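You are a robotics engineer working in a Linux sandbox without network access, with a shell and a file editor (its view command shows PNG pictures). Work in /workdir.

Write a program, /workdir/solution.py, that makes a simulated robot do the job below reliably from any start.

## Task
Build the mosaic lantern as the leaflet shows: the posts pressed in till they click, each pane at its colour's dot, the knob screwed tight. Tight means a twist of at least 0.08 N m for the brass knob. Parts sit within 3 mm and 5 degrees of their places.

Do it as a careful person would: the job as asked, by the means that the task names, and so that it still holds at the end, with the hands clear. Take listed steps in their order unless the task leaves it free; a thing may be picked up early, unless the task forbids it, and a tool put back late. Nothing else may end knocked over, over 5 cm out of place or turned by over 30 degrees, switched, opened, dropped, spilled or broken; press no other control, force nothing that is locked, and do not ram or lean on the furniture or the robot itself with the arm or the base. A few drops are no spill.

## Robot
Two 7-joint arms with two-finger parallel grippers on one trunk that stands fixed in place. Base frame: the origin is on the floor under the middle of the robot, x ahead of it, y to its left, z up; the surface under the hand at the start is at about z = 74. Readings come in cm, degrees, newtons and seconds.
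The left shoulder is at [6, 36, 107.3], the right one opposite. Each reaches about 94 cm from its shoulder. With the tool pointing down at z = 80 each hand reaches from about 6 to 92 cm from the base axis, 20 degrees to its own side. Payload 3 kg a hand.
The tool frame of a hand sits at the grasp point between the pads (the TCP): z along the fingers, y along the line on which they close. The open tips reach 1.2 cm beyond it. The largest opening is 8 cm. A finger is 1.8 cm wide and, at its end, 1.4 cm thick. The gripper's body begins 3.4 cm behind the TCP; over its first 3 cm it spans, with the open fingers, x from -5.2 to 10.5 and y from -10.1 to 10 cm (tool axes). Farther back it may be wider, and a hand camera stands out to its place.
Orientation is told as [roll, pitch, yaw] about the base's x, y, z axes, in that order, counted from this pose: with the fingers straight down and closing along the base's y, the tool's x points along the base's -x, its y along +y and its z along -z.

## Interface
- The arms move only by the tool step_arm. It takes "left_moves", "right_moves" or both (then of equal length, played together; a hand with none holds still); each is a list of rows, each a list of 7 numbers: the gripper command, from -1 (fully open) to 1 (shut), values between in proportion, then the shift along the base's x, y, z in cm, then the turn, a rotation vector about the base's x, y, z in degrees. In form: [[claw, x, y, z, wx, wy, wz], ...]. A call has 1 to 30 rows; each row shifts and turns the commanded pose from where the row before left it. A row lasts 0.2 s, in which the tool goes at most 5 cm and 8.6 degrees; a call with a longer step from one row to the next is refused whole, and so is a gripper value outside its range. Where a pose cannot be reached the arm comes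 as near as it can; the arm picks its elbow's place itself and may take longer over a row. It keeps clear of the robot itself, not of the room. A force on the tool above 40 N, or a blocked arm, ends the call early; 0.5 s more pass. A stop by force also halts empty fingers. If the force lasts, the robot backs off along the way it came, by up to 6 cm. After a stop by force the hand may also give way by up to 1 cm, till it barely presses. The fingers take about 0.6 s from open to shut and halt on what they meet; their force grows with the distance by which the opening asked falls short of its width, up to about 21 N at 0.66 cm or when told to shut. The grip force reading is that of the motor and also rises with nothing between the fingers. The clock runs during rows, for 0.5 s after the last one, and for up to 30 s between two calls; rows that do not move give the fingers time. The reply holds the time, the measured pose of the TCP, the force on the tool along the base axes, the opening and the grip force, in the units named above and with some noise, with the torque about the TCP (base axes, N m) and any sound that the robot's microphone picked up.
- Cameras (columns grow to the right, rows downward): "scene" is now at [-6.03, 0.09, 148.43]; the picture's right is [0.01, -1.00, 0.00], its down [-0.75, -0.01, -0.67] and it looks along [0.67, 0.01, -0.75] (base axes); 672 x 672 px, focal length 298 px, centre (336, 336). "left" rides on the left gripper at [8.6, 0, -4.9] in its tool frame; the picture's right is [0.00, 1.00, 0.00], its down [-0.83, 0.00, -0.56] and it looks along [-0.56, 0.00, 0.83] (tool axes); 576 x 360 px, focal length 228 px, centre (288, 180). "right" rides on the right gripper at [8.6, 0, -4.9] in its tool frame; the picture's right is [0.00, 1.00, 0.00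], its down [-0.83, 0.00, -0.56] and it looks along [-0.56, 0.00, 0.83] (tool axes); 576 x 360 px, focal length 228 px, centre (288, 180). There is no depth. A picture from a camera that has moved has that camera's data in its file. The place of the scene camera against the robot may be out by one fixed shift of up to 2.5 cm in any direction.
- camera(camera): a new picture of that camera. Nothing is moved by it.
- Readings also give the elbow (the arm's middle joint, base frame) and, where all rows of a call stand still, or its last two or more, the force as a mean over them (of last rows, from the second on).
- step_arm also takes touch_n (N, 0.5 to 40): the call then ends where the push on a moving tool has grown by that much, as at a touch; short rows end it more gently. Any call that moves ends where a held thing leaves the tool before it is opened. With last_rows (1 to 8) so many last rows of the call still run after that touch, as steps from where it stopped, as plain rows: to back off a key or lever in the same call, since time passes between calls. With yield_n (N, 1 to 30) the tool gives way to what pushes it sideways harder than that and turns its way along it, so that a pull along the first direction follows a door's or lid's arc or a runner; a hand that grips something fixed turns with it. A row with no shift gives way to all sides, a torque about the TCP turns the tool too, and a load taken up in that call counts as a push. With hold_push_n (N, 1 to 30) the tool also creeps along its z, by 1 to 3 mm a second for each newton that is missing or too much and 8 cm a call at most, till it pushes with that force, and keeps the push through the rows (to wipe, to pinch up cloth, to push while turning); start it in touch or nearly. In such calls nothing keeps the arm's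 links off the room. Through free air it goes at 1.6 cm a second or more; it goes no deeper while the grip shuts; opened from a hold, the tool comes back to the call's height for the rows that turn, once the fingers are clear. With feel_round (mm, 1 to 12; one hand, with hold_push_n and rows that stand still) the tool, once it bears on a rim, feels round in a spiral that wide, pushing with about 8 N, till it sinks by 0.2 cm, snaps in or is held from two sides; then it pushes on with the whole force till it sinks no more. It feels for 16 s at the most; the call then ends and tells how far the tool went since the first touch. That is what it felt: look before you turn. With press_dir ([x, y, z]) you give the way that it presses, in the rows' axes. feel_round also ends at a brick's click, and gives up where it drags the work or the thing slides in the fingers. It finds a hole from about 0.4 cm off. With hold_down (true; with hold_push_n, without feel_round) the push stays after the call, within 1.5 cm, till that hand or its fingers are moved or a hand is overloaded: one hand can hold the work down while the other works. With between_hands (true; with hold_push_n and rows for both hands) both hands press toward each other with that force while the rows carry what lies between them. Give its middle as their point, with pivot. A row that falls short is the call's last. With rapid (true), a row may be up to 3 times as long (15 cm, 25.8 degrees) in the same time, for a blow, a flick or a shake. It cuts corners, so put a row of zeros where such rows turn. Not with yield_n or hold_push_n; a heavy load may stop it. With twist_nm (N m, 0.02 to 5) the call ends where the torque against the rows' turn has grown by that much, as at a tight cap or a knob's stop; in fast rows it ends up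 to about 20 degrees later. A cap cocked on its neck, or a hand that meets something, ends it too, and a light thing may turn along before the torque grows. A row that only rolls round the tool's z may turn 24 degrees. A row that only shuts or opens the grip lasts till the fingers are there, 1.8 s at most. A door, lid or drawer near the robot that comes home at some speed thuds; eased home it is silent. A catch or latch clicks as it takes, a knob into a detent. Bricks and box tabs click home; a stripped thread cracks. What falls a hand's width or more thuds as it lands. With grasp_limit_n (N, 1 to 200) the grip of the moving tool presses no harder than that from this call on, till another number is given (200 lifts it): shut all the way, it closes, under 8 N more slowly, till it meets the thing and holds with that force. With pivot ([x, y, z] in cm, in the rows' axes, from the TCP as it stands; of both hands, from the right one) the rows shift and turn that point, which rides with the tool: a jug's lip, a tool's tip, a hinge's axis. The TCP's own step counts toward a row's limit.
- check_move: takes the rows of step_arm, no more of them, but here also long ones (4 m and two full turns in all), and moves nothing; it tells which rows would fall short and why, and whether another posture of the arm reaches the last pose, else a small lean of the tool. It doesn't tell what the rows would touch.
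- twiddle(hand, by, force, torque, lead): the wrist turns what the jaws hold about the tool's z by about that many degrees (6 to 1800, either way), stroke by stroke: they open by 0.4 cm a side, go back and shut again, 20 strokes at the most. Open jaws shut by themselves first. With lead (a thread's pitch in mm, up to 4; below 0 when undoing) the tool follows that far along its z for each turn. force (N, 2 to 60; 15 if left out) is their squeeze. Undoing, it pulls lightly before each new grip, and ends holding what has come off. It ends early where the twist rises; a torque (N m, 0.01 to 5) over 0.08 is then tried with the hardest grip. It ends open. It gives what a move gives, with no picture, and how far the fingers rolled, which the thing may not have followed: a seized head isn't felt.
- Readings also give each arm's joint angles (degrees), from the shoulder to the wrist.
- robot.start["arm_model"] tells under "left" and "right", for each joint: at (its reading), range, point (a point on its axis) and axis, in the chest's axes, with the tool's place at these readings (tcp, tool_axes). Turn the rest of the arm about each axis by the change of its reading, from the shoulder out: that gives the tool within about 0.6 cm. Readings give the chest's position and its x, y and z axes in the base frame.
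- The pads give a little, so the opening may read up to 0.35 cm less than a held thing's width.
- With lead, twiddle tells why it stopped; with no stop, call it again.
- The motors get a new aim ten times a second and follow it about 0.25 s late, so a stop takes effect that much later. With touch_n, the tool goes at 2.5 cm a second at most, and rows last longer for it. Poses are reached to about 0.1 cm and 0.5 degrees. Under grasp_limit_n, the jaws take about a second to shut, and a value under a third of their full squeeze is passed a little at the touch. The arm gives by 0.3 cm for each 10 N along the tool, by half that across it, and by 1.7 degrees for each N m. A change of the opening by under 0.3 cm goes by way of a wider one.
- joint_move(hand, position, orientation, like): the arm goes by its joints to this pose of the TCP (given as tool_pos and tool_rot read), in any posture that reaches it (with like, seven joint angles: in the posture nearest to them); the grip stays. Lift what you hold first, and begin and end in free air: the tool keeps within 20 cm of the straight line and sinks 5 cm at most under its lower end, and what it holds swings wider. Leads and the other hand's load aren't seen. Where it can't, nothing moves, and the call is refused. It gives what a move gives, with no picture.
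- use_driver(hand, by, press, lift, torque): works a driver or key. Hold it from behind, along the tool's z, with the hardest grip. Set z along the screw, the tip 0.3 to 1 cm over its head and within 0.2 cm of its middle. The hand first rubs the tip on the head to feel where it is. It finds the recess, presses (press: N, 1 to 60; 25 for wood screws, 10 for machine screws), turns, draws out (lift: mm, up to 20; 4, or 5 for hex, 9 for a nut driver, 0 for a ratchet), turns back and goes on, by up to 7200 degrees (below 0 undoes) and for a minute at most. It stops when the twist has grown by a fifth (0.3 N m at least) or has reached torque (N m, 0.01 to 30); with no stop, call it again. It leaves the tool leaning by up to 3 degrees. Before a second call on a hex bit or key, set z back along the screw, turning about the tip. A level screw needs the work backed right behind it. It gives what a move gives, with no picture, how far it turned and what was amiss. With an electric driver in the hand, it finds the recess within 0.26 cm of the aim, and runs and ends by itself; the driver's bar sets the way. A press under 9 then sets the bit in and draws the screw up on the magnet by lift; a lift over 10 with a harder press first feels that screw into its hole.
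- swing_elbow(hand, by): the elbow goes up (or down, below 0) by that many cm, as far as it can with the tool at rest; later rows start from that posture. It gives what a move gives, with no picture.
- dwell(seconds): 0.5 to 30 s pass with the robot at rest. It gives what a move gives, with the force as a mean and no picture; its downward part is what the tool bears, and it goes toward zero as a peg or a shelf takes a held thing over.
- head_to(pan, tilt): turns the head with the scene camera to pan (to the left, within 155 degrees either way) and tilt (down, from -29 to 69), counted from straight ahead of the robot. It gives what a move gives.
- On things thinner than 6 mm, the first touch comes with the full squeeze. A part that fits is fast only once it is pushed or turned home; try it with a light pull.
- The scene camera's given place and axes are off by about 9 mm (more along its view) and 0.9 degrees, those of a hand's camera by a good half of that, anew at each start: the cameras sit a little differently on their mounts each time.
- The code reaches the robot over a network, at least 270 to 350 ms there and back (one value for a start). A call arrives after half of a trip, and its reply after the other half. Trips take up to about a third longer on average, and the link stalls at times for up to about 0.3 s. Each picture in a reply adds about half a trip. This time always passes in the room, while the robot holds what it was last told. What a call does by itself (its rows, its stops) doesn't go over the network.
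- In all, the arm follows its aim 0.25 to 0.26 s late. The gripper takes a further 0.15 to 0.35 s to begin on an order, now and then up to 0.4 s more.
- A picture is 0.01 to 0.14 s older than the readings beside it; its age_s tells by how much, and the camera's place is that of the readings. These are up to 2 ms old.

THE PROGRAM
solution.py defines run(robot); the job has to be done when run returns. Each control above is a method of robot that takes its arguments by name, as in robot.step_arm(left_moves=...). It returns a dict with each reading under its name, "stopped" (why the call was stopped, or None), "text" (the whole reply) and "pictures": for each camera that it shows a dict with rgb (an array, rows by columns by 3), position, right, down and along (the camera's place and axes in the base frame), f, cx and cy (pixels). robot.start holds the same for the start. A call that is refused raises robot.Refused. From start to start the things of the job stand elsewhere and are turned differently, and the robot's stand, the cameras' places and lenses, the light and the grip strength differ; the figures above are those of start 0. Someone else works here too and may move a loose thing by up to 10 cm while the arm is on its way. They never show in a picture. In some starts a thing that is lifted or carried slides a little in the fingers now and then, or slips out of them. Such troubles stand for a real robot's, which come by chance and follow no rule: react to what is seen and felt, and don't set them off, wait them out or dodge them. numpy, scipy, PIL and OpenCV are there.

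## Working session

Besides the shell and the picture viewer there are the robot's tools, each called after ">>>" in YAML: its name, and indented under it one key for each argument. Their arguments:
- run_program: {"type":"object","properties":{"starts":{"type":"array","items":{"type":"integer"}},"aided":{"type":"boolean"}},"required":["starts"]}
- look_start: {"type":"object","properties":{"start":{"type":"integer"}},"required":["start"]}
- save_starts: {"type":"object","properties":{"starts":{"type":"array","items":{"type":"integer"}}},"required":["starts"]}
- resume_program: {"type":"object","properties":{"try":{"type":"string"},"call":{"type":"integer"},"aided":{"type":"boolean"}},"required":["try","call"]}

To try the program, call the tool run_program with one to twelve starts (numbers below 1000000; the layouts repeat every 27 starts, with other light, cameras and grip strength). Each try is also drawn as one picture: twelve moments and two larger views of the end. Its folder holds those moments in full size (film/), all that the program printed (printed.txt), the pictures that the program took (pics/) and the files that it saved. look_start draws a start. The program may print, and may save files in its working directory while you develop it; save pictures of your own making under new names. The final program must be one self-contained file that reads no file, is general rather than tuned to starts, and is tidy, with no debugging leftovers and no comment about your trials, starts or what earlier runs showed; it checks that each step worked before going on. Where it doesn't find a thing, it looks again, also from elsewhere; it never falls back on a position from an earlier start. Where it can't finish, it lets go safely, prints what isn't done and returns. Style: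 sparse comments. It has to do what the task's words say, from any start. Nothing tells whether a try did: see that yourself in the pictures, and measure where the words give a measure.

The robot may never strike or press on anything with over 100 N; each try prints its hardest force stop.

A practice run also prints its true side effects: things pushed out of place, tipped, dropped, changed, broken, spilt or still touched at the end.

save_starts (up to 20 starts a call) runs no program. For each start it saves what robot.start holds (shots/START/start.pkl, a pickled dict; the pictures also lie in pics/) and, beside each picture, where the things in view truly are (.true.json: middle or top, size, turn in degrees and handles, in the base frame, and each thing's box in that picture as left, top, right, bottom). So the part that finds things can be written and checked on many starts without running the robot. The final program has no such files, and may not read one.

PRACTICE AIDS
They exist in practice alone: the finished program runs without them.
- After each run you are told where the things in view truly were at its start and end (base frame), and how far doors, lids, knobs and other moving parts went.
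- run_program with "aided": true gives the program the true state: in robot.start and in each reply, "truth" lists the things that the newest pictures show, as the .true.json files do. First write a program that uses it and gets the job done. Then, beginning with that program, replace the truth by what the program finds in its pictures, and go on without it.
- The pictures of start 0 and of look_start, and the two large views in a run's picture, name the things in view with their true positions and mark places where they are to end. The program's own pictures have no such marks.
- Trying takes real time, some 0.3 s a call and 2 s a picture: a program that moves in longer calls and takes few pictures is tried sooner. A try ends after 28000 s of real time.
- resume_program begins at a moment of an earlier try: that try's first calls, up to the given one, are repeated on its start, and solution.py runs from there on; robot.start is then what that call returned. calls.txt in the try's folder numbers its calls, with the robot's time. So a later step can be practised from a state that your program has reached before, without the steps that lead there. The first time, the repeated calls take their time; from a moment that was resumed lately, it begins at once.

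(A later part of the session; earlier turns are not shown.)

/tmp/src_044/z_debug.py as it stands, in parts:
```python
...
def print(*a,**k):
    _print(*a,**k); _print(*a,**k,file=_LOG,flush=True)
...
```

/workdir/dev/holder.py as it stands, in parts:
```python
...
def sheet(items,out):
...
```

```bash
cd /workdir; cat src/d_1scene.py src/c_arm.py
```

```text
# ---------------------------------------------------------------- what is where

# How far a close look may correct a loose part (shifts and turns in its own frame), and the match it must reach.
LEEWAY = {
    "base": ((1.0, 1.0, 0, 0, 0, 5), 0.35),
    "holder": ((1.5, 1.5, 0, 0, 0, 6), 0.35),
    "rack": ((1.2, 1.2, 0, 0, 0, 4), 0.3),
    "post": ((0.2, 0.2, 0, 0, 0, 0), 0.3),
    "pane": ((0.6, 0.5, 0, 5.5, 0, 0), 0.3),
    "candle": ((2.5, 2.5, 0, 0, 0, 0), 0.45),
    "roof": ((2.0, 2.0, 0, 0, 0, 8), 0.5),
    "knob": ((2.0, 2.0, 0, 0, 0, 0), 0.3),
}
SEARCH_YAWS = {"holder": range(0, 180, 10), "rack": range(0, 180, 6), "roof": range(0, 60, 10)}


def squared(part):
    """The measured pose of a fallen part, without idle spin, and the nearest one in which it rests on a level floor."""
    pose, axis, middle = part.pose, part.pose[:3, 2], part.middle
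    if lean(pose) < (28 if part.kind == "knob" else 5):
        pose = level = righting(axis, middle) @ pose
    elif part.kind == "pane":
        level = righting(pose[:3, 1], middle) @ pose
    else:
        pose, level = (shift(*middle) @ turn(z=heading(axis)) @ turn(y=angle) @ shift(z=-part.height / 2)
                       for angle in (lean(pose), 90))
    return pose, shift(z=min((floor - part.at(level).lowest for floor in (TABLE, TABLE + RIM)), key=abs)) @ level


class Scene:
    def __init__(self):
        self.forget()

    def forget(self):
        self.base, self.holder, self.rack = Part("base"), Part("holder"), Part("rack")
        self.candle, self.roof, self.knob = Part("candle"), Part("roof"), Part("knob")
        self.posts = [Part("post") for _ in HOLES]
        self.panes = [Part("pane") for _ in SLOTS]
        self.parts = [self.base, self.holder, self.rack, self.roof, self.candle, self.knob, *self.posts, *self.panes]
        self.colours = None  # of the dots
        self.mat = None  # its corners
        self.leaflet = None

    def mark_mat(self, views):
        """The mat reaches round the kit and forward to the table's wooden edge; the leaflet stands behind it."""
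        points = np.concatenate([part.surface()[:, :2] for part in self.parts])
        self.mat = low, high = points.min(axis=0) - 1.5, points.max(axis=0) + 1.5
        xs = np.arange(44, low[0] + 1, 0.5)
        grid = level_grid(xs, np.arange(low[1], high[1]), TABLE)
        wood = np.max([sample(view.likeness("wood", 1), view.project(grid)) for view in views], axis=0)
        low[0] = max(xs[wood.mean(axis=1) > 0.5], default=low[0]) + 1
        behind = self.rack.position[0] + 12.5
        self.leaflet = np.array([(behind + 0.2 * z, y, TABLE + z) for y in range(-40, 41) for z in range(30)])

    def on_mat(self, points, margin=0):
        return (points > self.mat[0] - margin).all() and (points < self.mat[1] + margin).all()

    def others(self, *left_out):
        return [part for part in self.parts if part.pose is not None and part not in left_out]

    def obstacles(self, *left_out):
        parts = [part.at(levelled(part.pose)) if part.carrier else part for part in self.others(*left_out)]
        return np.concatenate([part.surface() for part in parts] + [self.leaflet])

    def group(self, part):
        return [part] + [other for other in self.parts if other.carrier is part]

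    def move(self, part, move):
        for member in self.group(part):
            member.pose = move @ member.pose

    def put(self, part, pose):
        self.move(part, pose @ inverse(part.pose))

    def fitted(self, part):
        return part.carrier is self.base

    def search(self, part, views):
        """Looks for a standing part, with what it carries, all over the work area."""
        members = self.group(part)
        yaws = SEARCH_YAWS.get(part.kind, [0])
        if part.pose is None:
            group = [part.at(np.eye(4))]
            group += [Part("post", hole) for hole in HOLDER_HOLES if part is self.holder]
            group += [Part("pane", slot) for slot in RACK_SLOTS if part is self.rack]
        else:
            group = moved(members, inverse(levelled(part.pose)))
            if part in (self.base, self.holder, self.rack):
                yaws = heading(part.pose[:3, 0]) + np.arange(-18, 19, 6)
        quality, pose = search(views, group, self.others(*members), yaws)
        if quality < LEEWAY[part.kind][1]:
            return False
        for member, model in zip(members + {"holder": self.posts, "rack": self.panes}.get(part.kind, []), group):
            member.pose, member.carrier = pose @ model.pose, None if member is part else part
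            if member.origin is None and member.carrier in (self.holder, self.rack):
                member.origin = (part, model.pose)
        return True

    def search_fallen(self, part, views):
        """Takes the likeliest pose for a fallen part; gives how well the views bear it out."""
        others = self.others(part)
        quality, pose = search_fallen(views, part, others)
        if part.origin:
            seated = part.at(part.origin[0].pose @ part.origin[1])
            seated.pose = refine(views, [seated], others, seated.pose, LEEWAY[part.kind][0]) @ seated.pose
            if match(views, [seated], others) > max(0.4, quality - 0.08):
                part.pose, part.carrier = seated.pose, part.origin[0]
                return 1.0
        if quality < (0.2 if self.on_mat(part.at(pose).middle[:2], 9) else 0.6):
            return 0.0
        part.pose, level = squared(part.at(pose))
        flat = part.at(level)
        flat.pose = refine(views, [flat], others, shift(*flat.middle), (0.6, 0.6, 0, 0, 0, 6)) @ level
        if match(views, [flat], others) > quality - 0.08:
            part.pose = flat.pose
        return quality

    def sort_panes(self, views):
        """Gives each pane in the rack its colour and its lean."""
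        trials = []
        for pane in self.panes:
            trials.append({})
            for colour in PANE_ORDER:
                trial, others = Part("pane", pane.pose, colour), self.others(pane)
                trial.pose = refine(views, [trial], others, pane.pose, (0, 0, 0, 5, 0, 0)) @ pane.pose
                trials[-1][colour] = (match(views, [trial], others), trial.pose)
        order = max(itertools.permutations(PANE_ORDER * 2),
                    key=lambda colours: sum(trial[colour][0] for trial, colour in zip(trials, colours)))
        for pane, trial, colour in zip(self.panes, trials, order):
            pane.colour, pane.pose = colour, trial[colour][1]

    def see(self, part, views, spans=None):
        """Corrects a part's pose from close by; False if it is not there."""
        if part.carrier in (self.holder, self.rack) and not self.see(part.carrier, views):
            return False
        group, others = self.group(part), self.others(*self.group(part))
        move = refine(views, group, others, part.pose @ shift(z=0.7), spans or LEEWAY[part.kind][0])
        if match(views, moved(group, move), others) < LEEWAY[part.kind][1]:
            return False
        self.move(part, move)
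        return True

    def see_tipped(self, pane, view):
        """Measures how far a pane in the base leans; False if this view does not show it well."""
        pane.pose = min((self.base.pose @ slot for slot in SLOTS), key=lambda p: gap(spot(p), pane.position))
        trial, others = pane.at(tipped(view, pane)), self.others(pane)
        seen = view.sees(apply(trial.pose, level_grid(np.array([-1.5, 1.5]), np.array([-0.5, 0.5]), 10.2).reshape(-1, 3)), [])
        if not seen.all() or match([view], [trial], others) < 0.25:
            return False
        pane.pose = trial.pose
        return True

    def stands_still(self, part, view):
        """Whether the outline bears out a pose that was measured more finely before."""
        pose = part.pose
        still = self.see(part, [view]) and gap(spot(pose), part.position) < 0.3
        self.put(part, pose)
        return still

    def dots_near(self, view, radius):
        x, y, _ = self.base.position
        yaws = heading(self.base.pose[:3, 0]) + np.arange(-9, 10, 3)
        pose = search_base([view], ((x - radius, x + radius), (y - radius, y + radius)), self.colours, yaws)[0]
        return pose, sight_dots(view, pose, self.colours, self.others(self.base))

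    def see_dots(self, view):
        """Measures the base by its dots; False if too few show."""
        pose, seen = self.base.pose, sight_dots(view, self.base.pose, self.colours, self.others(self.base))
        if len(seen) < 2:
            pose, seen = self.dots_near(view, 1.5)
        if len(seen) < 2:
            return False
        pose, error = fit_base([(view, seen)], pose)
        if error < 0.6:
            self.put(self.base, pose)
        return error < 0.6

    def see_base(self, view):
        """Once the posts stand, they give the base's place as well as its dots do."""
        return self.see_dots(view) or all(map(self.fitted, self.posts)) and self.see(self.base, [view])

    def see_held(self, arm, view):
        """Measures how the load sits in the fingers, where it may have slid down."""
        part, frame, others = arm.load, levelled(view.tool), self.others(arm.load)
        spare = SKINS[part.kind][:, 2].max() + 1.2 - (view.tool[2, 3] - part.position[2])  # before it would slip out
        lowered = shift(z=0.4 - spare / 2)
        if part.kind == "roof":
            move = refine([view], moved([part], lowered), others, frame, (0.5, 0.3, spare / 2 + 0.5, 0, 0, 3)) @ lowered
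        else:
            move = refine([view], moved([part], lowered), others, frame, (0, 0.25, spare / 2 + 0.1, 0, 0, 0)) @ lowered
            if abs(move[2, 3]) < 0.4:
                move = refine([view], [part], others, frame, (0 if part.kind == "post" else 0.3, 0.25, 0, 0, 0, 0))
        if match([view], moved([part], move), others) < 0.25:
            return False
        part.pose = move @ part.pose
        arm.hold = inverse(arm.pose) @ part.pose
        return True

# ---------------------------------------------------------------- the arms

WRIST = 20.7  # behind the TCP


def hand_boxes(opening):
    """Lower and upper corners of boxes round the hand, in the tool's frame; the fingertips come first."""
    pad = opening / 2
    return np.array([
        [(-0.95, pad, -0.9), (0.95, pad + 1.45, 1.2)],
        [(-0.95, -pad - 1.45, -0.9), (0.95, -pad, 1.2)],
        [(-1.1, pad + 0.3, -3.4), (1.1, pad + 2.1, -0.9)],
        [(-1.1, -pad - 2.1, -3.4), (1.1, -pad - 0.3, -0.9)],
        [(-2.2, -10.2, -12.0), (2.2, 10.2, -3.4)],
        [(-5.2, -1.8, -9.0), (-2.2, 1.8, -4.2)],
        [(2.2, -1.8, -10.0), (8.0, 1.8, -6.4)],
        [(7.7, -2.3, -8.5), (10.2, 2.3, -4.6)],
        [(10.2, -2.3, -8.5), (11.6, 2.3, -5.6)],
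        [(-5.5, -9.5, -25.0), (5.5, 9.5, -11.0)],
    ])


def hand_corners(tool, opening, boxes=slice(None)):
    return apply(tool, np.concatenate([box_corners(box) for box in hand_boxes(opening)[boxes]]))


def hand_clearance(tool, opening, obstacles):
    """The least room between the hand and the obstacle points or (fingers apart) the table."""
    boxes = hand_boxes(opening)
    room = hand_corners(tool, opening, slice(4, None))[:, 2].min() - TABLE
    points = apply(inverse(tool), obstacles)
    points = points[(np.abs(points[:, :2]).max(axis=1) < 14) & (points[:, 2] < 4)][:, None]
    if len(points):
        outside = np.maximum(boxes[:, 0] - points, points - boxes[:, 1]).clip(0)
        room = min(room, np.sqrt((outside ** 2).sum(axis=2).min()))
    return room


class Arm:
    def __init__(self, robot, hand):
        self.robot, self.hand = robot, hand
        self.side = 1 if hand == "left" else -1
        self.shoulder = np.array([6.0, 36.0 * self.side, 107.3])
        self.home = tool_at([48, 42 * self.side, TABLE + 30], 0)
        self.lens = Lens()
        self.opening = 8.0
        self.load = None  # the part in the fingers
        self.hold = None  # its pose in the tool's frame
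        self.gripped = None  # its width between the pads
        self.view = None  # the latest picture
        self.clicked = False
        self.posture = robot.start[hand + "_joint angles"]
        self.read(robot.start)

    def read(self, reply):
        self.pose = shift(*reply[self.hand + "_tool_pos"])
        self.pose[:3, :3] = Rotation.from_euler("xyz", reply[self.hand + "_tool_rot"], degrees=True).as_matrix()
        self.pose = self.pose @ FINGERS_DOWN
        self.width = reply[self.hand + "_width"]
        self.clicked |= "snap" in reply["text"]
        self.stopped = reply["stopped"] or ""
        if self.load:
            self.load.pose = self.pose @ self.hold

    def surface(self):
        return apply(self.pose, skin([box_corners(box) for box in hand_boxes(self.width)], 1.0))

    def slack(self, tool):
        """How much farther the elbow could comfortably stretch at this pose."""
        axis = tool[:3, 2]
        reach = spot(tool) - WRIST * axis - self.shoulder
        return 70.5 - np.linalg.norm(reach - 8.8 * unit(reach - axis * (reach @ axis)))

    def twist(self, tool):
        """The wrist's roll; the joint allows about -205 to 115."""
        roll = self.side * (heading(tool[:3, 1]) - 90 - heading(spot(tool) - self.shoulder))
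        return (roll + 225) % 360 - 225

    def strain(self, tool):
        slack, twist = self.slack(tool), self.twist(tool)
        outward = tool[:3, 2] @ direction(heading(spot(tool) - self.shoulder))
        across = (-self.side * apply(tool, [(0, 0, 0), (0, 0, -WRIST)])[:, 1]).max()  # toward the other arm
        if slack < -0.3 or not -175 < twist < 100 or outward > 0.65 or across > 22:
            return np.inf
        return 0.5 * max(0, 3 - slack) + ((twist + 10) / 110) ** 2

    def rows(self, start, end, pace):
        """A straight line along which the wrist rolls the way its joint allows."""
        yaws = [heading(spot(p) - self.shoulder) + self.side * self.twist(p) for p in (start, end)]
        lean = turn_between(turn(z=-yaws[0]) @ start, turn(z=-yaws[1]) @ end)
        line, roll = spot(end) - spot(start), yaws[1] - yaws[0]
        n = int(max(np.linalg.norm(line) / pace, (abs(roll) + np.linalg.norm(lean)) / 8)) + 1
        steps = [turn(z=yaws[0] + roll * k / n) @ turn(*lean * k / n) @ turn(z=-yaws[0]) for k in range(n + 1)]
        return [[*line / n, *turn_between(a, b)] for a, b in zip(steps, steps[1:])]

    def play(self, rows, **guard):
        claw = float(np.clip(1 - self.opening / 4, -1, 1))
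        for first in range(0, len(rows), 30):
            moves = [[claw, *map(float, row)] for row in rows[first:first + 30]]
            self.read(self.robot.step_arm(**{self.hand + "_moves": moves}, **guard))
            self.check_load()
            if self.stopped and not guard and "left the tool" not in self.stopped:
                raise Trouble(f"the {self.hand} arm was stopped on its way")
            if self.stopped:
                return False
        return True

    def check_load(self):
        if self.load and ("left the tool" in self.stopped or self.width < self.gripped / 2):
            part = self.load
            self.let_go(self.gripped)
            raise Lost(part, "slipped out of the fingers")

    def move(self, *goals, pace=4.0, rest=2, **guard):
        """Goes through the goals; False if something ended the move early."""
        legs = zip((self.pose,) + goals, goals)
        return self.play([row for a, b in legs for row in self.rows(a, b, pace)] + [[0] * 6] * rest, **guard)

    def rise(self, by, **options):
        return self.move(shift(z=by) @ self.pose, **options)

    def is_at(self, tool):
        return np.linalg.norm(spot(self.pose - tool)) < 0.6 and np.linalg.norm(turn_between(self.pose, tool)) < 4

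    def above(self, tool):
        return self.pose[2, 3] - tool[2, 3]

    def get_clear(self):
        """Lifts an empty hand above everything on the table and opens it."""
        if not self.load:
            if self.pose[2, 3] < TRAVEL - 0.3:
                self.move(at_height(self.pose, TRAVEL), rest=0)
            self.opening = 8.0

    def travel(self, goal, **options):
        """Up, across above everything on the table, and down."""
        height = max(TRAVEL, min(self.pose[2, 3], goal[2, 3]))
        over = [at_height(p, height) for p in (self.pose, goal) if p[2, 3] < height - 0.3]
        self.move(*over, goal, pace=3.0 if self.load else 4.5, **options)

    def withdraw(self, by):
        """Draws the empty hand back from a sideways pose and brings the arm to its usual posture."""
        self.move(self.pose @ shift(z=-by), pace=1.5, rest=0)
        halfway = tool_at((spot(self.pose) + spot(self.home)) / 2, heading(self.pose[:3, 1]) - 90)
        self.travel(at_height(halfway, self.home[2, 3]), rest=0)
        self.travel(self.home)
        with contextlib.suppress(self.robot.Refused):
            self.read(self.robot.joint_move(hand=self.hand, position=spot(self.home).tolist(), orientation=[0, 0, 0],
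                                            like=self.posture))

    def settle(self, goal, point=(0, 0, 0), within=0.05, depth=0.15, tries=6):
        """Corrects till a point of the tool's frame stands where the goal has it."""
        for _ in range(tries):
            error = apply(goal, point) - apply(self.pose, point)
            askew = np.linalg.norm(turn_between(self.pose, goal)) > 0.6
            if np.hypot(*error[:2]) < within and abs(error[2]) < depth and not askew:
                break
            self.move(goal if askew else shift(*error * (0.8 if np.linalg.norm(error) < 0.25 else 1)) @ self.pose, rest=1)

    def jaws(self, opening):
        self.opening = opening
        self.play([[0] * 6])

    def grip(self, part, pose, width):
        """Shuts the fingers; False, with them open again, if they do not meet something of this width."""
        opening = self.opening
        self.jaws(0.0)
        if abs(self.width - width) > 0.3:
            self.jaws(opening)
            return False
        self.load, self.hold, self.gripped = part, inverse(self.pose) @ pose, width
        self.hold[1, 3], self.clicked, part.fallen = 0, False, False
        return True

    def weigh(self):
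        reply = self.robot.dwell(seconds=1.0)
        self.read(reply)
        self.check_load()
        return -reply[self.hand + "_mean force"][2]

    def let_go(self, by=1.2):
        self.load = None
        self.jaws(self.width + by)

    def ease_off(self, opening, wide):
        """Lets a pane come to rest between barely parted fingers before they leave it."""
        self.load, self.opening = None, wide
        rows = [[1 - opening / 4] + [0] * 6] * 5 + [[1 - wide / 4] + [0] * 6] + [[1 - wide / 4, 0, 0, 1, 0, 0, 0]] * 3
        self.read(self.robot.step_arm(**{self.hand + "_moves": rows}))

    def screw(self, most):
        """Turns the knob till it is tight or (below 0) has come off; gives how far the fingers rolled."""
        way, rolled = float(np.sign(most)), 0
        while rolled < abs(most) - 30:
            reply = self.robot.twiddle(hand=self.hand, by=way * min(1440, abs(most) - rolled), force=15,
                                       torque=0.14 if way > 0 else 0.5, lead=way)
            self.read(reply)
            rolled += max(abs(reply["fingers rolled"]), 100)
            if "torque" in self.stopped or self.width < 3:
                break
        self.opening = 4.5
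        return rolled

    def look(self):
        self.view = View(self.robot.camera(camera=self.hand)["pictures"][self.hand], self)
        return self.view

    def views_from(self, poses):
        for pose in poses:
            self.travel(pose)
            yield self.look()

    def look_at(self, place, roll, tilt, back):
        """A view with the TCP set back from this place, or as near to that as the arm reaches."""
        outward = heading(place - self.shoulder)
        yaw = outward + self.side * roll
        tool = tool_at(place - back * direction(yaw), yaw, tilt)
        while self.slack(tool) < 1:
            tool = shift(*-0.5 * direction(outward)) @ tool
        self.travel(tool)
        return self.look()
```

```bash
cd /workdir; wc -l runs/044_start70/calls.txt; grep -n "left the tool\|snap\|thud" runs/044_start70/calls.txt | cut -c1-250 | head -40; ls runs/044_start70/pics | wc -l; ls runs/044_start70
```

```text
1084 runs/044_start70/calls.txt
454
calls.txt
film
film.png
pics
printed.txt
solution.py
```

```bash
cd /workdir; cat src/a_geom.py | head -250
```

```text
"""Builds the mosaic lantern: candle, six posts, six panes, roof, knob. Units: cm, degrees, newtons."""
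import collections
import contextlib
import copy
import itertools

import cv2
import numpy as np
from scipy.optimize import least_squares
from scipy.spatial import ConvexHull, cKDTree
from scipy.spatial.transform import Rotation

TABLE = 74.0
RIM = 1.8  # height of the base and of both holders
TRAVEL = TABLE + 23.5  # a carried part clears everything with the TCP at this height
PANE_ORDER = ("yellow", "green", "purple")
UP = np.array([0.0, 0.0, 1.0])
FINGERS_DOWN = np.diag([-1.0, 1.0, -1.0, 1.0])


class Trouble(Exception):
    """A step could not be finished."""


class Hopeless(Trouble):
    """Trying again would not help."""


class Lost(Trouble):
    """A part is not where it should be."""

    def __init__(self, part, how):
        super().__init__(f"the {part} {how}")
        self.part = part


# ---------------------------------------------------------------- geometry (poses are 4x4 matrices)

def shift(x=0.0, y=0.0, z=0.0):
    pose = np.eye(4)
    pose[:3, 3] = x, y, z
    return pose


def turn(x=0.0, y=0.0, z=0.0):
    pose = np.eye(4)
    pose[:3, :3] = cv2.Rodrigues(np.radians([x, y, z]))[0]
    return pose


def inverse(pose):
    return np.linalg.inv(pose)


def apply(pose, points):
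    return np.asarray(points, float) @ pose[:3, :3].T + pose[:3, 3]


def motions(steps):
    """One pose for each row of three shifts and three turns."""
    poses = np.tile(np.eye(4), (len(steps), 1, 1))
    poses[:, :3, :3] = Rotation.from_rotvec(steps[:, 3:], degrees=True).as_matrix()
    poses[:, :3, 3] = steps[:, :3]
    return poses


def turn_between(start, end):
    return Rotation.from_matrix(end[:3, :3] @ start[:3, :3].T).as_rotvec(degrees=True)


def heading(vector):
    return np.degrees(np.arctan2(vector[1], vector[0]))


def direction(yaw):
    return np.array([np.cos(np.radians(yaw)), np.sin(np.radians(yaw)), 0.0])


def spot(pose):
    return pose[:3, 3].copy()


def gap(a, b):
    return float(np.hypot(a[0] - b[0], a[1] - b[1]))


def rating(item):
    return item[0]


def unit(vector):
    return vector / max(np.linalg.norm(vector), 1e-9)


def tool_at(position, yaw, tilt=0.0):
    """The tool pointing down, leaning by tilt toward the side its camera looks to."""
    return shift(*position) @ turn(z=yaw) @ turn(y=-tilt) @ FINGERS_DOWN


def at_height(pose, z):
    return shift(z=z - pose[2, 3]) @ pose


def levelled(pose):
    return shift(*spot(pose)) @ turn(z=heading(pose[:3, 0]))


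def lean(pose):
    return np.degrees(np.arccos(np.clip(pose[2, 2], -1, 1)))


def righting(axis, point):
    """The least turn about the point that makes this axis vertical."""
    hinge = np.cross(axis, UP * np.sign(axis[2]))
    return shift(*point) @ turn(*unit(hinge) * np.degrees(np.arcsin(min(1, np.linalg.norm(hinge))))) @ shift(*-point)


def rings(*profile, sides=24):
    angles = np.radians(30 + np.arange(sides) * 360 / sides)
    return np.array([[r * np.cos(a), r * np.sin(a), z] for r, z in profile for a in angles])


def box_corners(box):
    return np.array(list(itertools.product(*np.transpose(box))), float)


def block(x, y, height):
    return box_corners([(-x, -y, 0), (x, y, height)])


def faces(piece):
    return np.unique(ConvexHull(piece).equations.round(4), axis=0)


def skin(pieces, spacing=0.6):
    """Points spread over the surface of convex pieces."""
    points = []
    for piece in pieces:
        for corners in piece[ConvexHull(piece).simplices]:
            n = int(np.ptp(corners, axis=0).max() / spacing) + 2
            weights = np.array([(i, j, n - i - j) for i in range(n + 1) for j in range(n + 1 - i)]) / n
            points.append(weights @ corners)
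    points = np.concatenate(points)
    return points[np.unique(np.round(points / spacing), axis=0, return_index=True)[1]]


# ---------------------------------------------------------------- the kit

# Convex pieces of each part, standing on its origin.
SHAPES = {
    "base": [rings((7.8, 0), (7.8, 0.8), (7.5, RIM), sides=6)],
    "candle": [rings((1.8, 0), (1.9, 0.1), (1.9, 4.9), (1.85, 5.0)), rings((0.1, 5.0), (0.35, 5.6), (0.05, 6.6), sides=6)],
    "post": [rings((0.47, 1.1), (0.55, 1.2), (0.55, 10.15), (0.42, 10.3)), rings((0.22, 0), (0.3, 0.1), (0.3, 1.1))],
    "pane": [block(2.17, 0.2, 10.0)],
    "roof": [rings((7.4, 0), (7.9, 1.0), (7.9, 1.2), (2.4, 3.6), sides=6), rings((1.92, 3.6), (1.92, 5.5))],
    "knob": [rings((0.9, 1.1), (1.18, 1.3), (1.18, 2.0), (0.7, 2.5), (0.2, 2.7)), rings((0.83, 0), (0.83, 1.1))],
    "holder": [block(6.8, 4.2, RIM)],
    "rack": [block(3.3, 10.8, RIM)],
}
SKINS = {kind: skin(pieces) for kind, pieces in SHAPES.items()}
FACES = {kind: [faces(piece) for piece in pieces] for kind, pieces in SHAPES.items()}
CORES = {  # points just inside the parts that can fall
    "candle": rings((1.5, 0.4), (1.5, 2.5), (1.5, 4.6), sides=6),
    "post": np.linspace(0.6, 10, 16)[:, None] * UP,
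    "pane": np.array([(x, 0, z) for x in (-1.9, 0, 1.9) for z in np.linspace(0.3, 9.7, 7)]),
    "roof": rings((7.3, 0.9), (4.5, 2.0), (1.5, 5.1), sides=6),
    "knob": rings((0.5, 0.3), (0.95, 1.5), (0.3, 2.3), sides=5),
}
STUFFS = {"base": "iron", "roof": "iron", "post": "yellow", "knob": "yellow", "candle": "wax", "pane": "glass",
          "holder": "wood", "rack": "wood"}

# Height of the grasp on the part, width between the pads there, opening for the approach.
GRASPS = {
    "candle": (3.5, 3.72, 6.0),
    "post": (8.0, 1.04, 2.4),
    "pane": (8.4, 0.37, 1.7),
    "roof": (4.9, 3.8, 6.0),
    "knob": (1.6, 2.4, 4.5),
}
SPINS = {"pane": (0, 180), "roof": range(0, 360, 60)}
ANY_SPIN = range(0, 360, 15)

# Places in the base's frame, whose x axis runs through a dot.
DOTS = np.array([6.045 * direction(60 * k) + (RIM + 0.01) * UP for k in range(6)])
DOT_RADIUS = 0.38
RECESS = shift(z=0.6)
HOLES = [turn(z=30 + 60 * k) @ shift(6.0, 0, 0.7) for k in range(6)]
SLOTS = [turn(z=60 * k) @ shift(5.2, 0, 0.6) @ turn(z=90) for k in range(6)]
EAVES = shift(z=10.15)

# Places of the knob in the roof's frame: where it first bears, and screwed down.
STUD, CAP = shift(z=6.25), shift(z=5.7)
THREAD = 2160  # degrees from the one to the other

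# Places in the holders' frames.
HOLDER_HOLES = [shift(x, y, 0.7) for x in (-5, 0, 5) for y in (-2.5, 2.5)]
RACK_SLOTS = [shift(0, 3.6 * k - 9, 0.4) for k in range(6)]


class Part:
    def __init__(self, kind, pose=None, colour=None):
        self.kind, self.pose, self.colour = kind, pose, colour
        self.carrier = None  # the holder or the base, while it sits in one
        self.origin = None  # the holder that it came in, and its seat there
        self.fallen = False

    def __str__(self):
        return f"{self.colour} {self.kind}" if self.colour else self.kind

    @property
    def stuff(self):
        return self.colour or STUFFS[self.kind]

    def at(self, pose):
        return Part(self.kind, pose, self.colour)

    @property
    def position(self):
        return spot(self.pose)

    @property
    def height(self):
        return SHAPES[self.kind][0][:, 2].max()

    @property
    def middle(self):
        return apply(self.pose, UP * self.height / 2)

    @property
    def upright(self):
        return self.pose[2, 2] > 0.9

    @property
    def lowest(self):
        return min(apply(self.pose, piece)[:, 2].min() for piece in SHAPES[self.kind])

    def surface(self):
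        return apply(self.pose, SKINS[self.kind])

    def ways_up(self):
        """Its pose and, for a lying pane, the one with the other end as its foot."""
        return [self.pose] + [self.pose @ shift(z=self.height) @ turn(y=180)] * (self.kind == "pane" and not self.upright)
```

```bash
cd /workdir; sed -n 1,5p runs/044_start70/calls.txt | cut -c1-300; grep -n "stop\|camera" runs/044_start70/calls.txt | cut -c1-160 | sed -n 60,260p; ls runs/044_start70/pics | head -20
```

```text
1 1.5 s step_arm
2 1.9 s camera
3 4.1 s step_arm
4 4.4 s camera
5 7.3 s step_arm
307:307 678.8 s camera
310:310 691.3 s camera
312:312 693.4 s camera
321:321 711.5 s camera
333:333 738.4 s camera
335:335 742.6 s camera
337:337 746.7 s camera
339:339 751.0 s camera
342:342 772.1 s camera
344:344 774.2 s camera
353:353 792.7 s camera
359:359 805.0 s camera
367:367 821.0 s camera
369:369 823.8 s camera
371:371 826.5 s camera
374:374 834.8 s camera
379:379 845.9 s camera
395:395 889.7 s camera
397:397 893.9 s camera
399:399 898.0 s camera
401:401 902.3 s camera
404:404 917.7 s camera
406:406 921.8 s camera
408:408 925.9 s camera
410:410 930.2 s camera
426:426 978.9 s camera
428:428 981.7 s camera
430:430 984.5 s camera
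443:443 1014.4 s camera
449:449 1025.5 s camera
456:456 1039.6 s camera
458:458 1042.3 s camera
460:460 1045.1 s camera
463:463 1052.9 s camera
468:468 1062.8 s camera
482:482 1099.6 s camera
484:484 1103.8 s camera
486:486 1108.0 s camera
488:488 1112.3 s camera
491:491 1128.0 s camera
493:493 1132.2 s camera
495:495 1136.3 s camera
497:497 1140.6 s camera
513:513 1198.2 s camera
515:515 1200.9 s camera
517:517 1203.7 s camera
531:531 1235.2 s camera
537:537 1247.3 s camera
545:545 1263.3 s camera
547:547 1266.1 s camera
549:549 1268.8 s camera
552:552 1276.8 s camera
558:558 1289.2 s camera
573:573 1328.8 s camera
575:575 1333.0 s camera
577:577 1337.1 s camera
579:579 1341.4 s camera
582:582 1359.3 s camera
584:584 1363.5 s camera
586:586 1367.6 s camera
588:588 1371.9 s camera
591:591 1383.8 s camera
593:593 1386.8 s camera
596:596 1394.0 s camera
598:598 1398.2 s camera
600:600 1402.4 s camera
602:602 1406.7 s camera
617:617 1454.5 s camera
619:619 1458.7 s camera
621:621 1462.8 s camera
623:623 1467.3 s camera
626:626 1484.2 s camera
628:628 1488.3 s camera
630:630 1492.5 s camera
632:632 1496.8 s camera
647:647 1541.4 s camera
649:649 1544.2 s camera
651:651 1546.9 s camera
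665:665 1575.0 s camera
671:671 1586.5 s camera
679:679 1602.1 s camera
681:681 1604.8 s camera
683:683 1607.6 s camera
686:686 1615.0 s camera
691:691 1625.3 s camera
706:706 1664.5 s camera
708:708 1668.7 s camera
710:710 1672.9 s camera
712:712 1677.2 s camera
715:715 1693.2 s camera
717:717 1697.3 s camera
719:719 1701.5 s camera
721:721 1705.8 s camera
737:737 1761.1 s camera
739:739 1763.8 s camera
741:741 1766.5 s camera
755:755 1798.0 s camera
761:761 1810.2 s camera
769:769 1826.2 s camera
771:771 1829.0 s camera
773:773 1831.7 s camera
776:776 1839.7 s camera
781:781 1850.6 s camera
796:796 1889.3 s camera
798:798 1893.4 s camera
800:800 1897.5 s camera
802:802 1901.9 s camera
805:805 1916.1 s camera
807:807 1920.3 s camera
809:809 1924.5 s camera
811:811 1928.8 s camera
827:827 1976.7 s camera
829:829 1979.5 s camera
831:831 1982.2 s camera
843:843 2008.9 s camera
850:850 2021.6 s camera
858:858 2037.5 s camera
860:860 2041.0 s camera
862:862 2043.8 s camera
865:865 2051.6 s camera
871:871 2063.3 s camera
885:885 2101.9 s camera
887:887 2106.1 s camera
889:889 2110.2 s camera
891:891 2114.5 s camera
894:894 2130.8 s camera
896:896 2134.9 s camera
898:898 2139.0 s camera
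900:900 2143.4 s camera
915:915 2199.7 s camera
917:917 2202.5 s camera
919:919 2205.2 s camera
932:932 2235.6 s camera
938:938 2247.7 s camera
946:946 2263.8 s camera
948:948 2266.5 s camera
950:950 2269.3 s camera
953:953 2277.5 s camera
958:958 2288.8 s camera
973:973 2328.2 s camera
975:975 2332.3 s camera
977:977 2336.4 s camera
979:979 2340.8 s camera
982:982 2355.2 s camera
984:984 2359.3 s camera
986:986 2363.5 s camera
988:988 2367.9 s camera
995:995 2388.4 s camera
997:997 2392.6 s camera
999:999 2396.7 s camera
1001:1001 2401.1 s camera
1004:1004 2416.4 s camera
1006:1006 2420.6 s camera
1008:1008 2424.8 s camera
1010:1010 2429.1 s camera
1026:1026 2483.2 s camera
1028:1028 2485.9 s camera
1030:1030 2488.6 s camera
1043:1043 2516.7 s camera
1049:1049 2527.8 s camera
1056:1056 2542.0 s camera
1058:1058 2544.8 s camera
1060:1060 2547.5 s camera
1063:1063 2555.3 s camera
1069:1069 2566.1 s camera
000_left.json
000_left.png
000_right.json
000_right.png
000_scene.json
000_scene.png
002_right.json
002_right.png
004_left.json
004_left.png
008_right.json
008_right.png
011_right.json
011_right.png
013_right.json
013_right.png
016_right.json
016_right.png
018_right.json
018_right.png
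```

```bash
cd /workdir; python3 - <<'E'
from PIL import Image, ImageDraw
import glob
ns=[310,312,321,333,335,337,339,342,344,353,359,367,369,371,374,379]
W,H=576,360
im=Image.new('RGB',(W*3,H*4))
k=0
for n in ns[:12]:
    f=glob.glob(f'runs/044_start70/pics/{n:03d}_*.png')
    if not f: continue
    a=Image.open(f[0]).convert('RGB'); d=ImageDraw.Draw(a); d.text((5,5),f[0].split('/')[-1],fill=(255,255,0))
    im.paste(a,((k%3)*W,(k//3)*H)); k+=1
im.save('/tmp/s70a.png')
E
```

```text
(no output)
```

View /tmp/s70a.png

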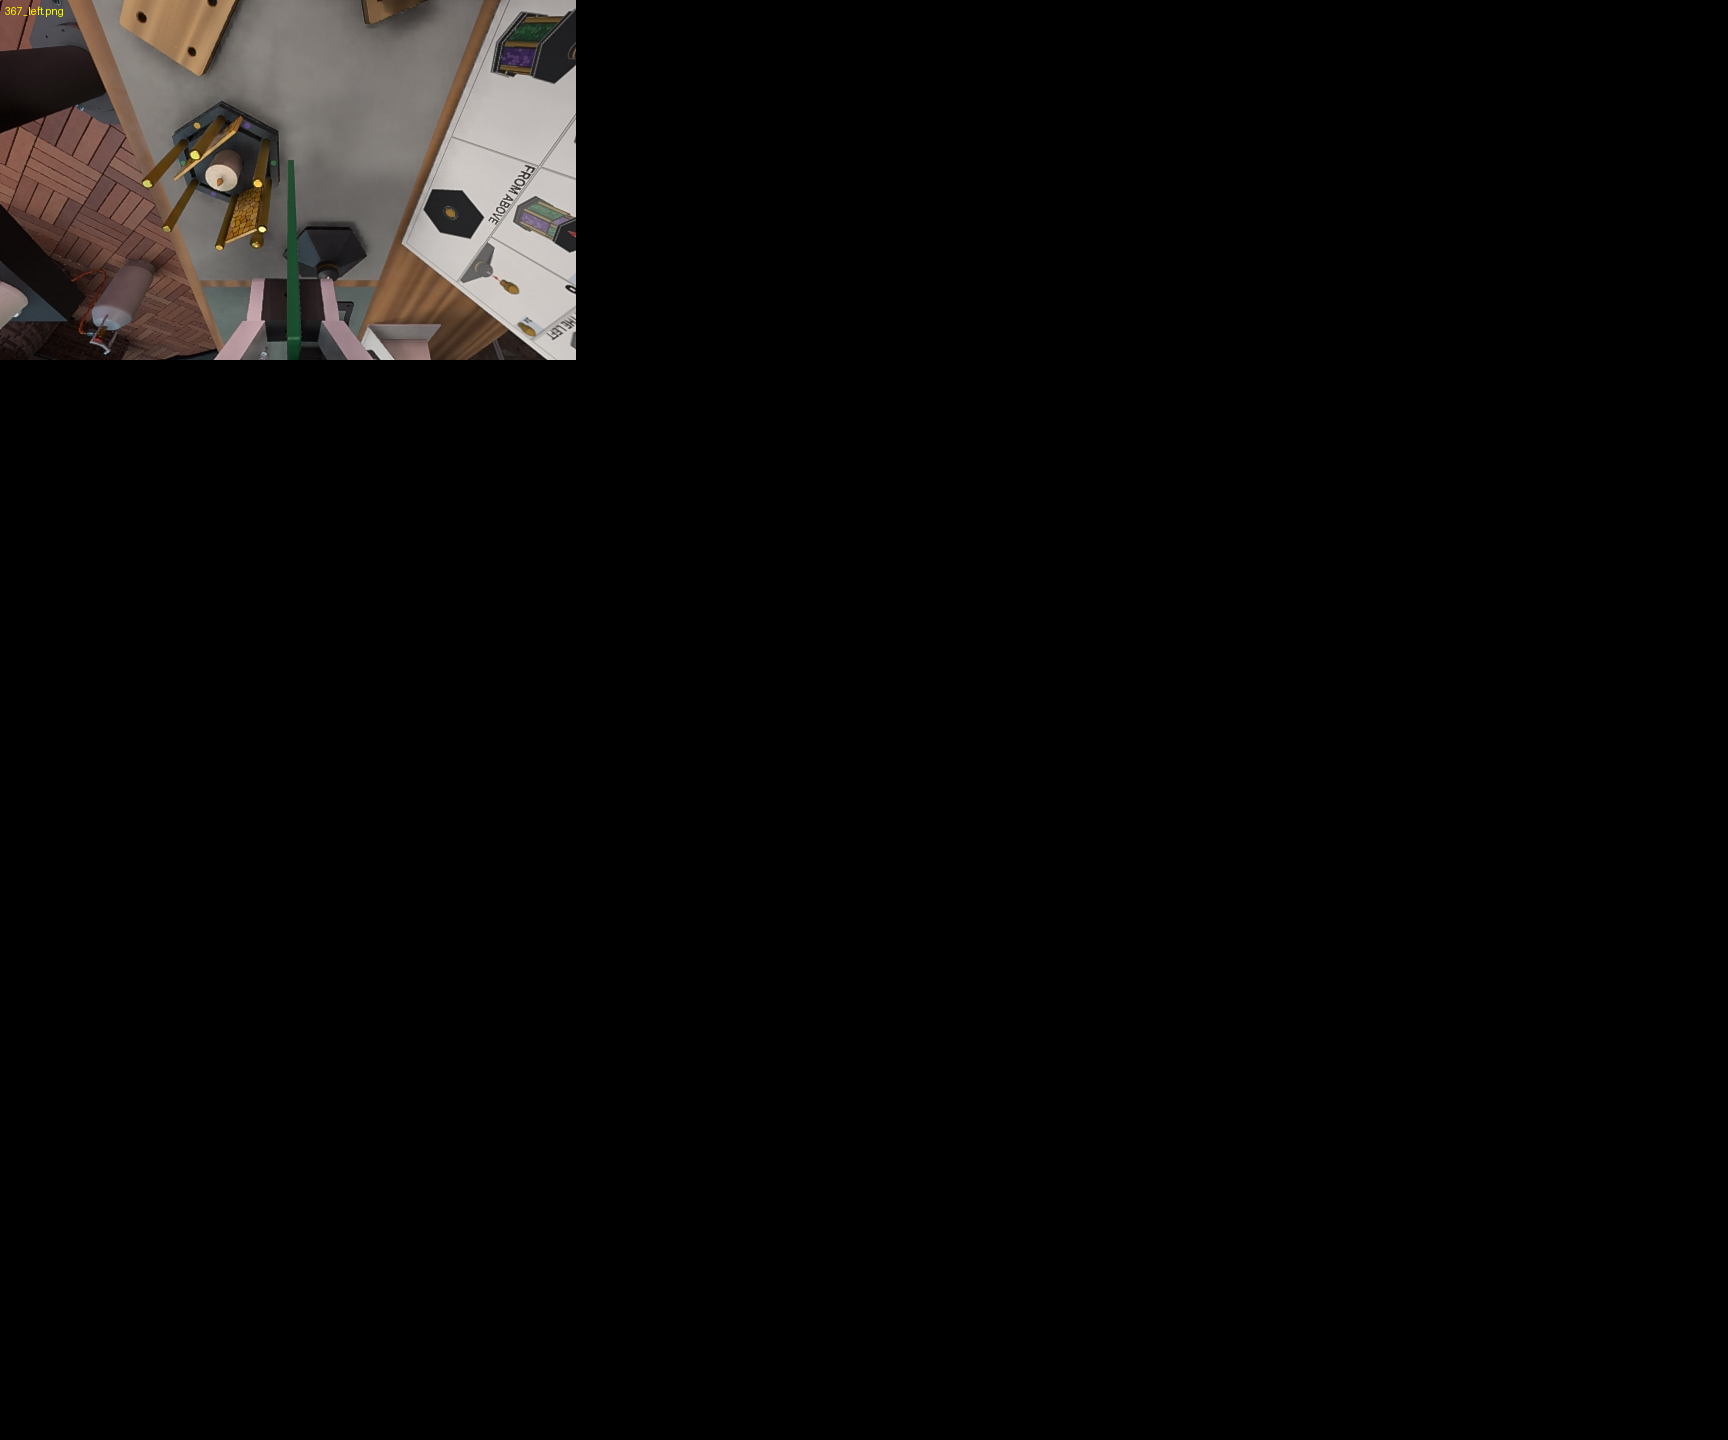

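```bash
cd /workdir; cat > dev/sheet.py <<'E'
import sys, glob
from PIL import Image, ImageDraw
d, lo, hi = sys.argv[1], int(sys.argv[2]), int(sys.argv[3])
fs=[f for f in sorted(glob.glob(f'{d}/pics/*.png'), key=lambda f:int(f.split('/')[-1].split('_')[0])) if lo<=int(f.split('/')[-1].split('_')[0])<=hi and 'scene' not in f]
W,H=576,360
im=Image.new('RGB',(W*3,H*((len(fs)+2)//3)))
for k,f in enumerate(fs):
    a=Image.open(f).convert('RGB'); ImageDraw.Draw(a).text((5,5),f.split('/')[-1],fill=(255,255,0))
    im.paste(a,((k%3)*W,(k//3)*H))
im.save('/tmp/sheet.png'); print(len(fs))
E
ls runs/044_start70/pics/*.png | sed 's/.*\///' | awk -F_ '$1>270 && $1<400' | tr '\n' ' '; python3 dev/sheet.py runs/044_start70 305 360
```

```text
273_left.png 287_left.png 289_left.png 303_right.png 305_right.png 307_right.png 309_right.png 313_left.png 315_left.png 317_left.png 319_left.png 323_left.png 325_left.png 334_left.png 346_left.png 348_left.png 350_left.png 352_left.png 356_left.png 358_left.png 367_left.png 380_left.png 382_left.png 384_left.png 386_left.png 390_left.png 392_left.png 16
```

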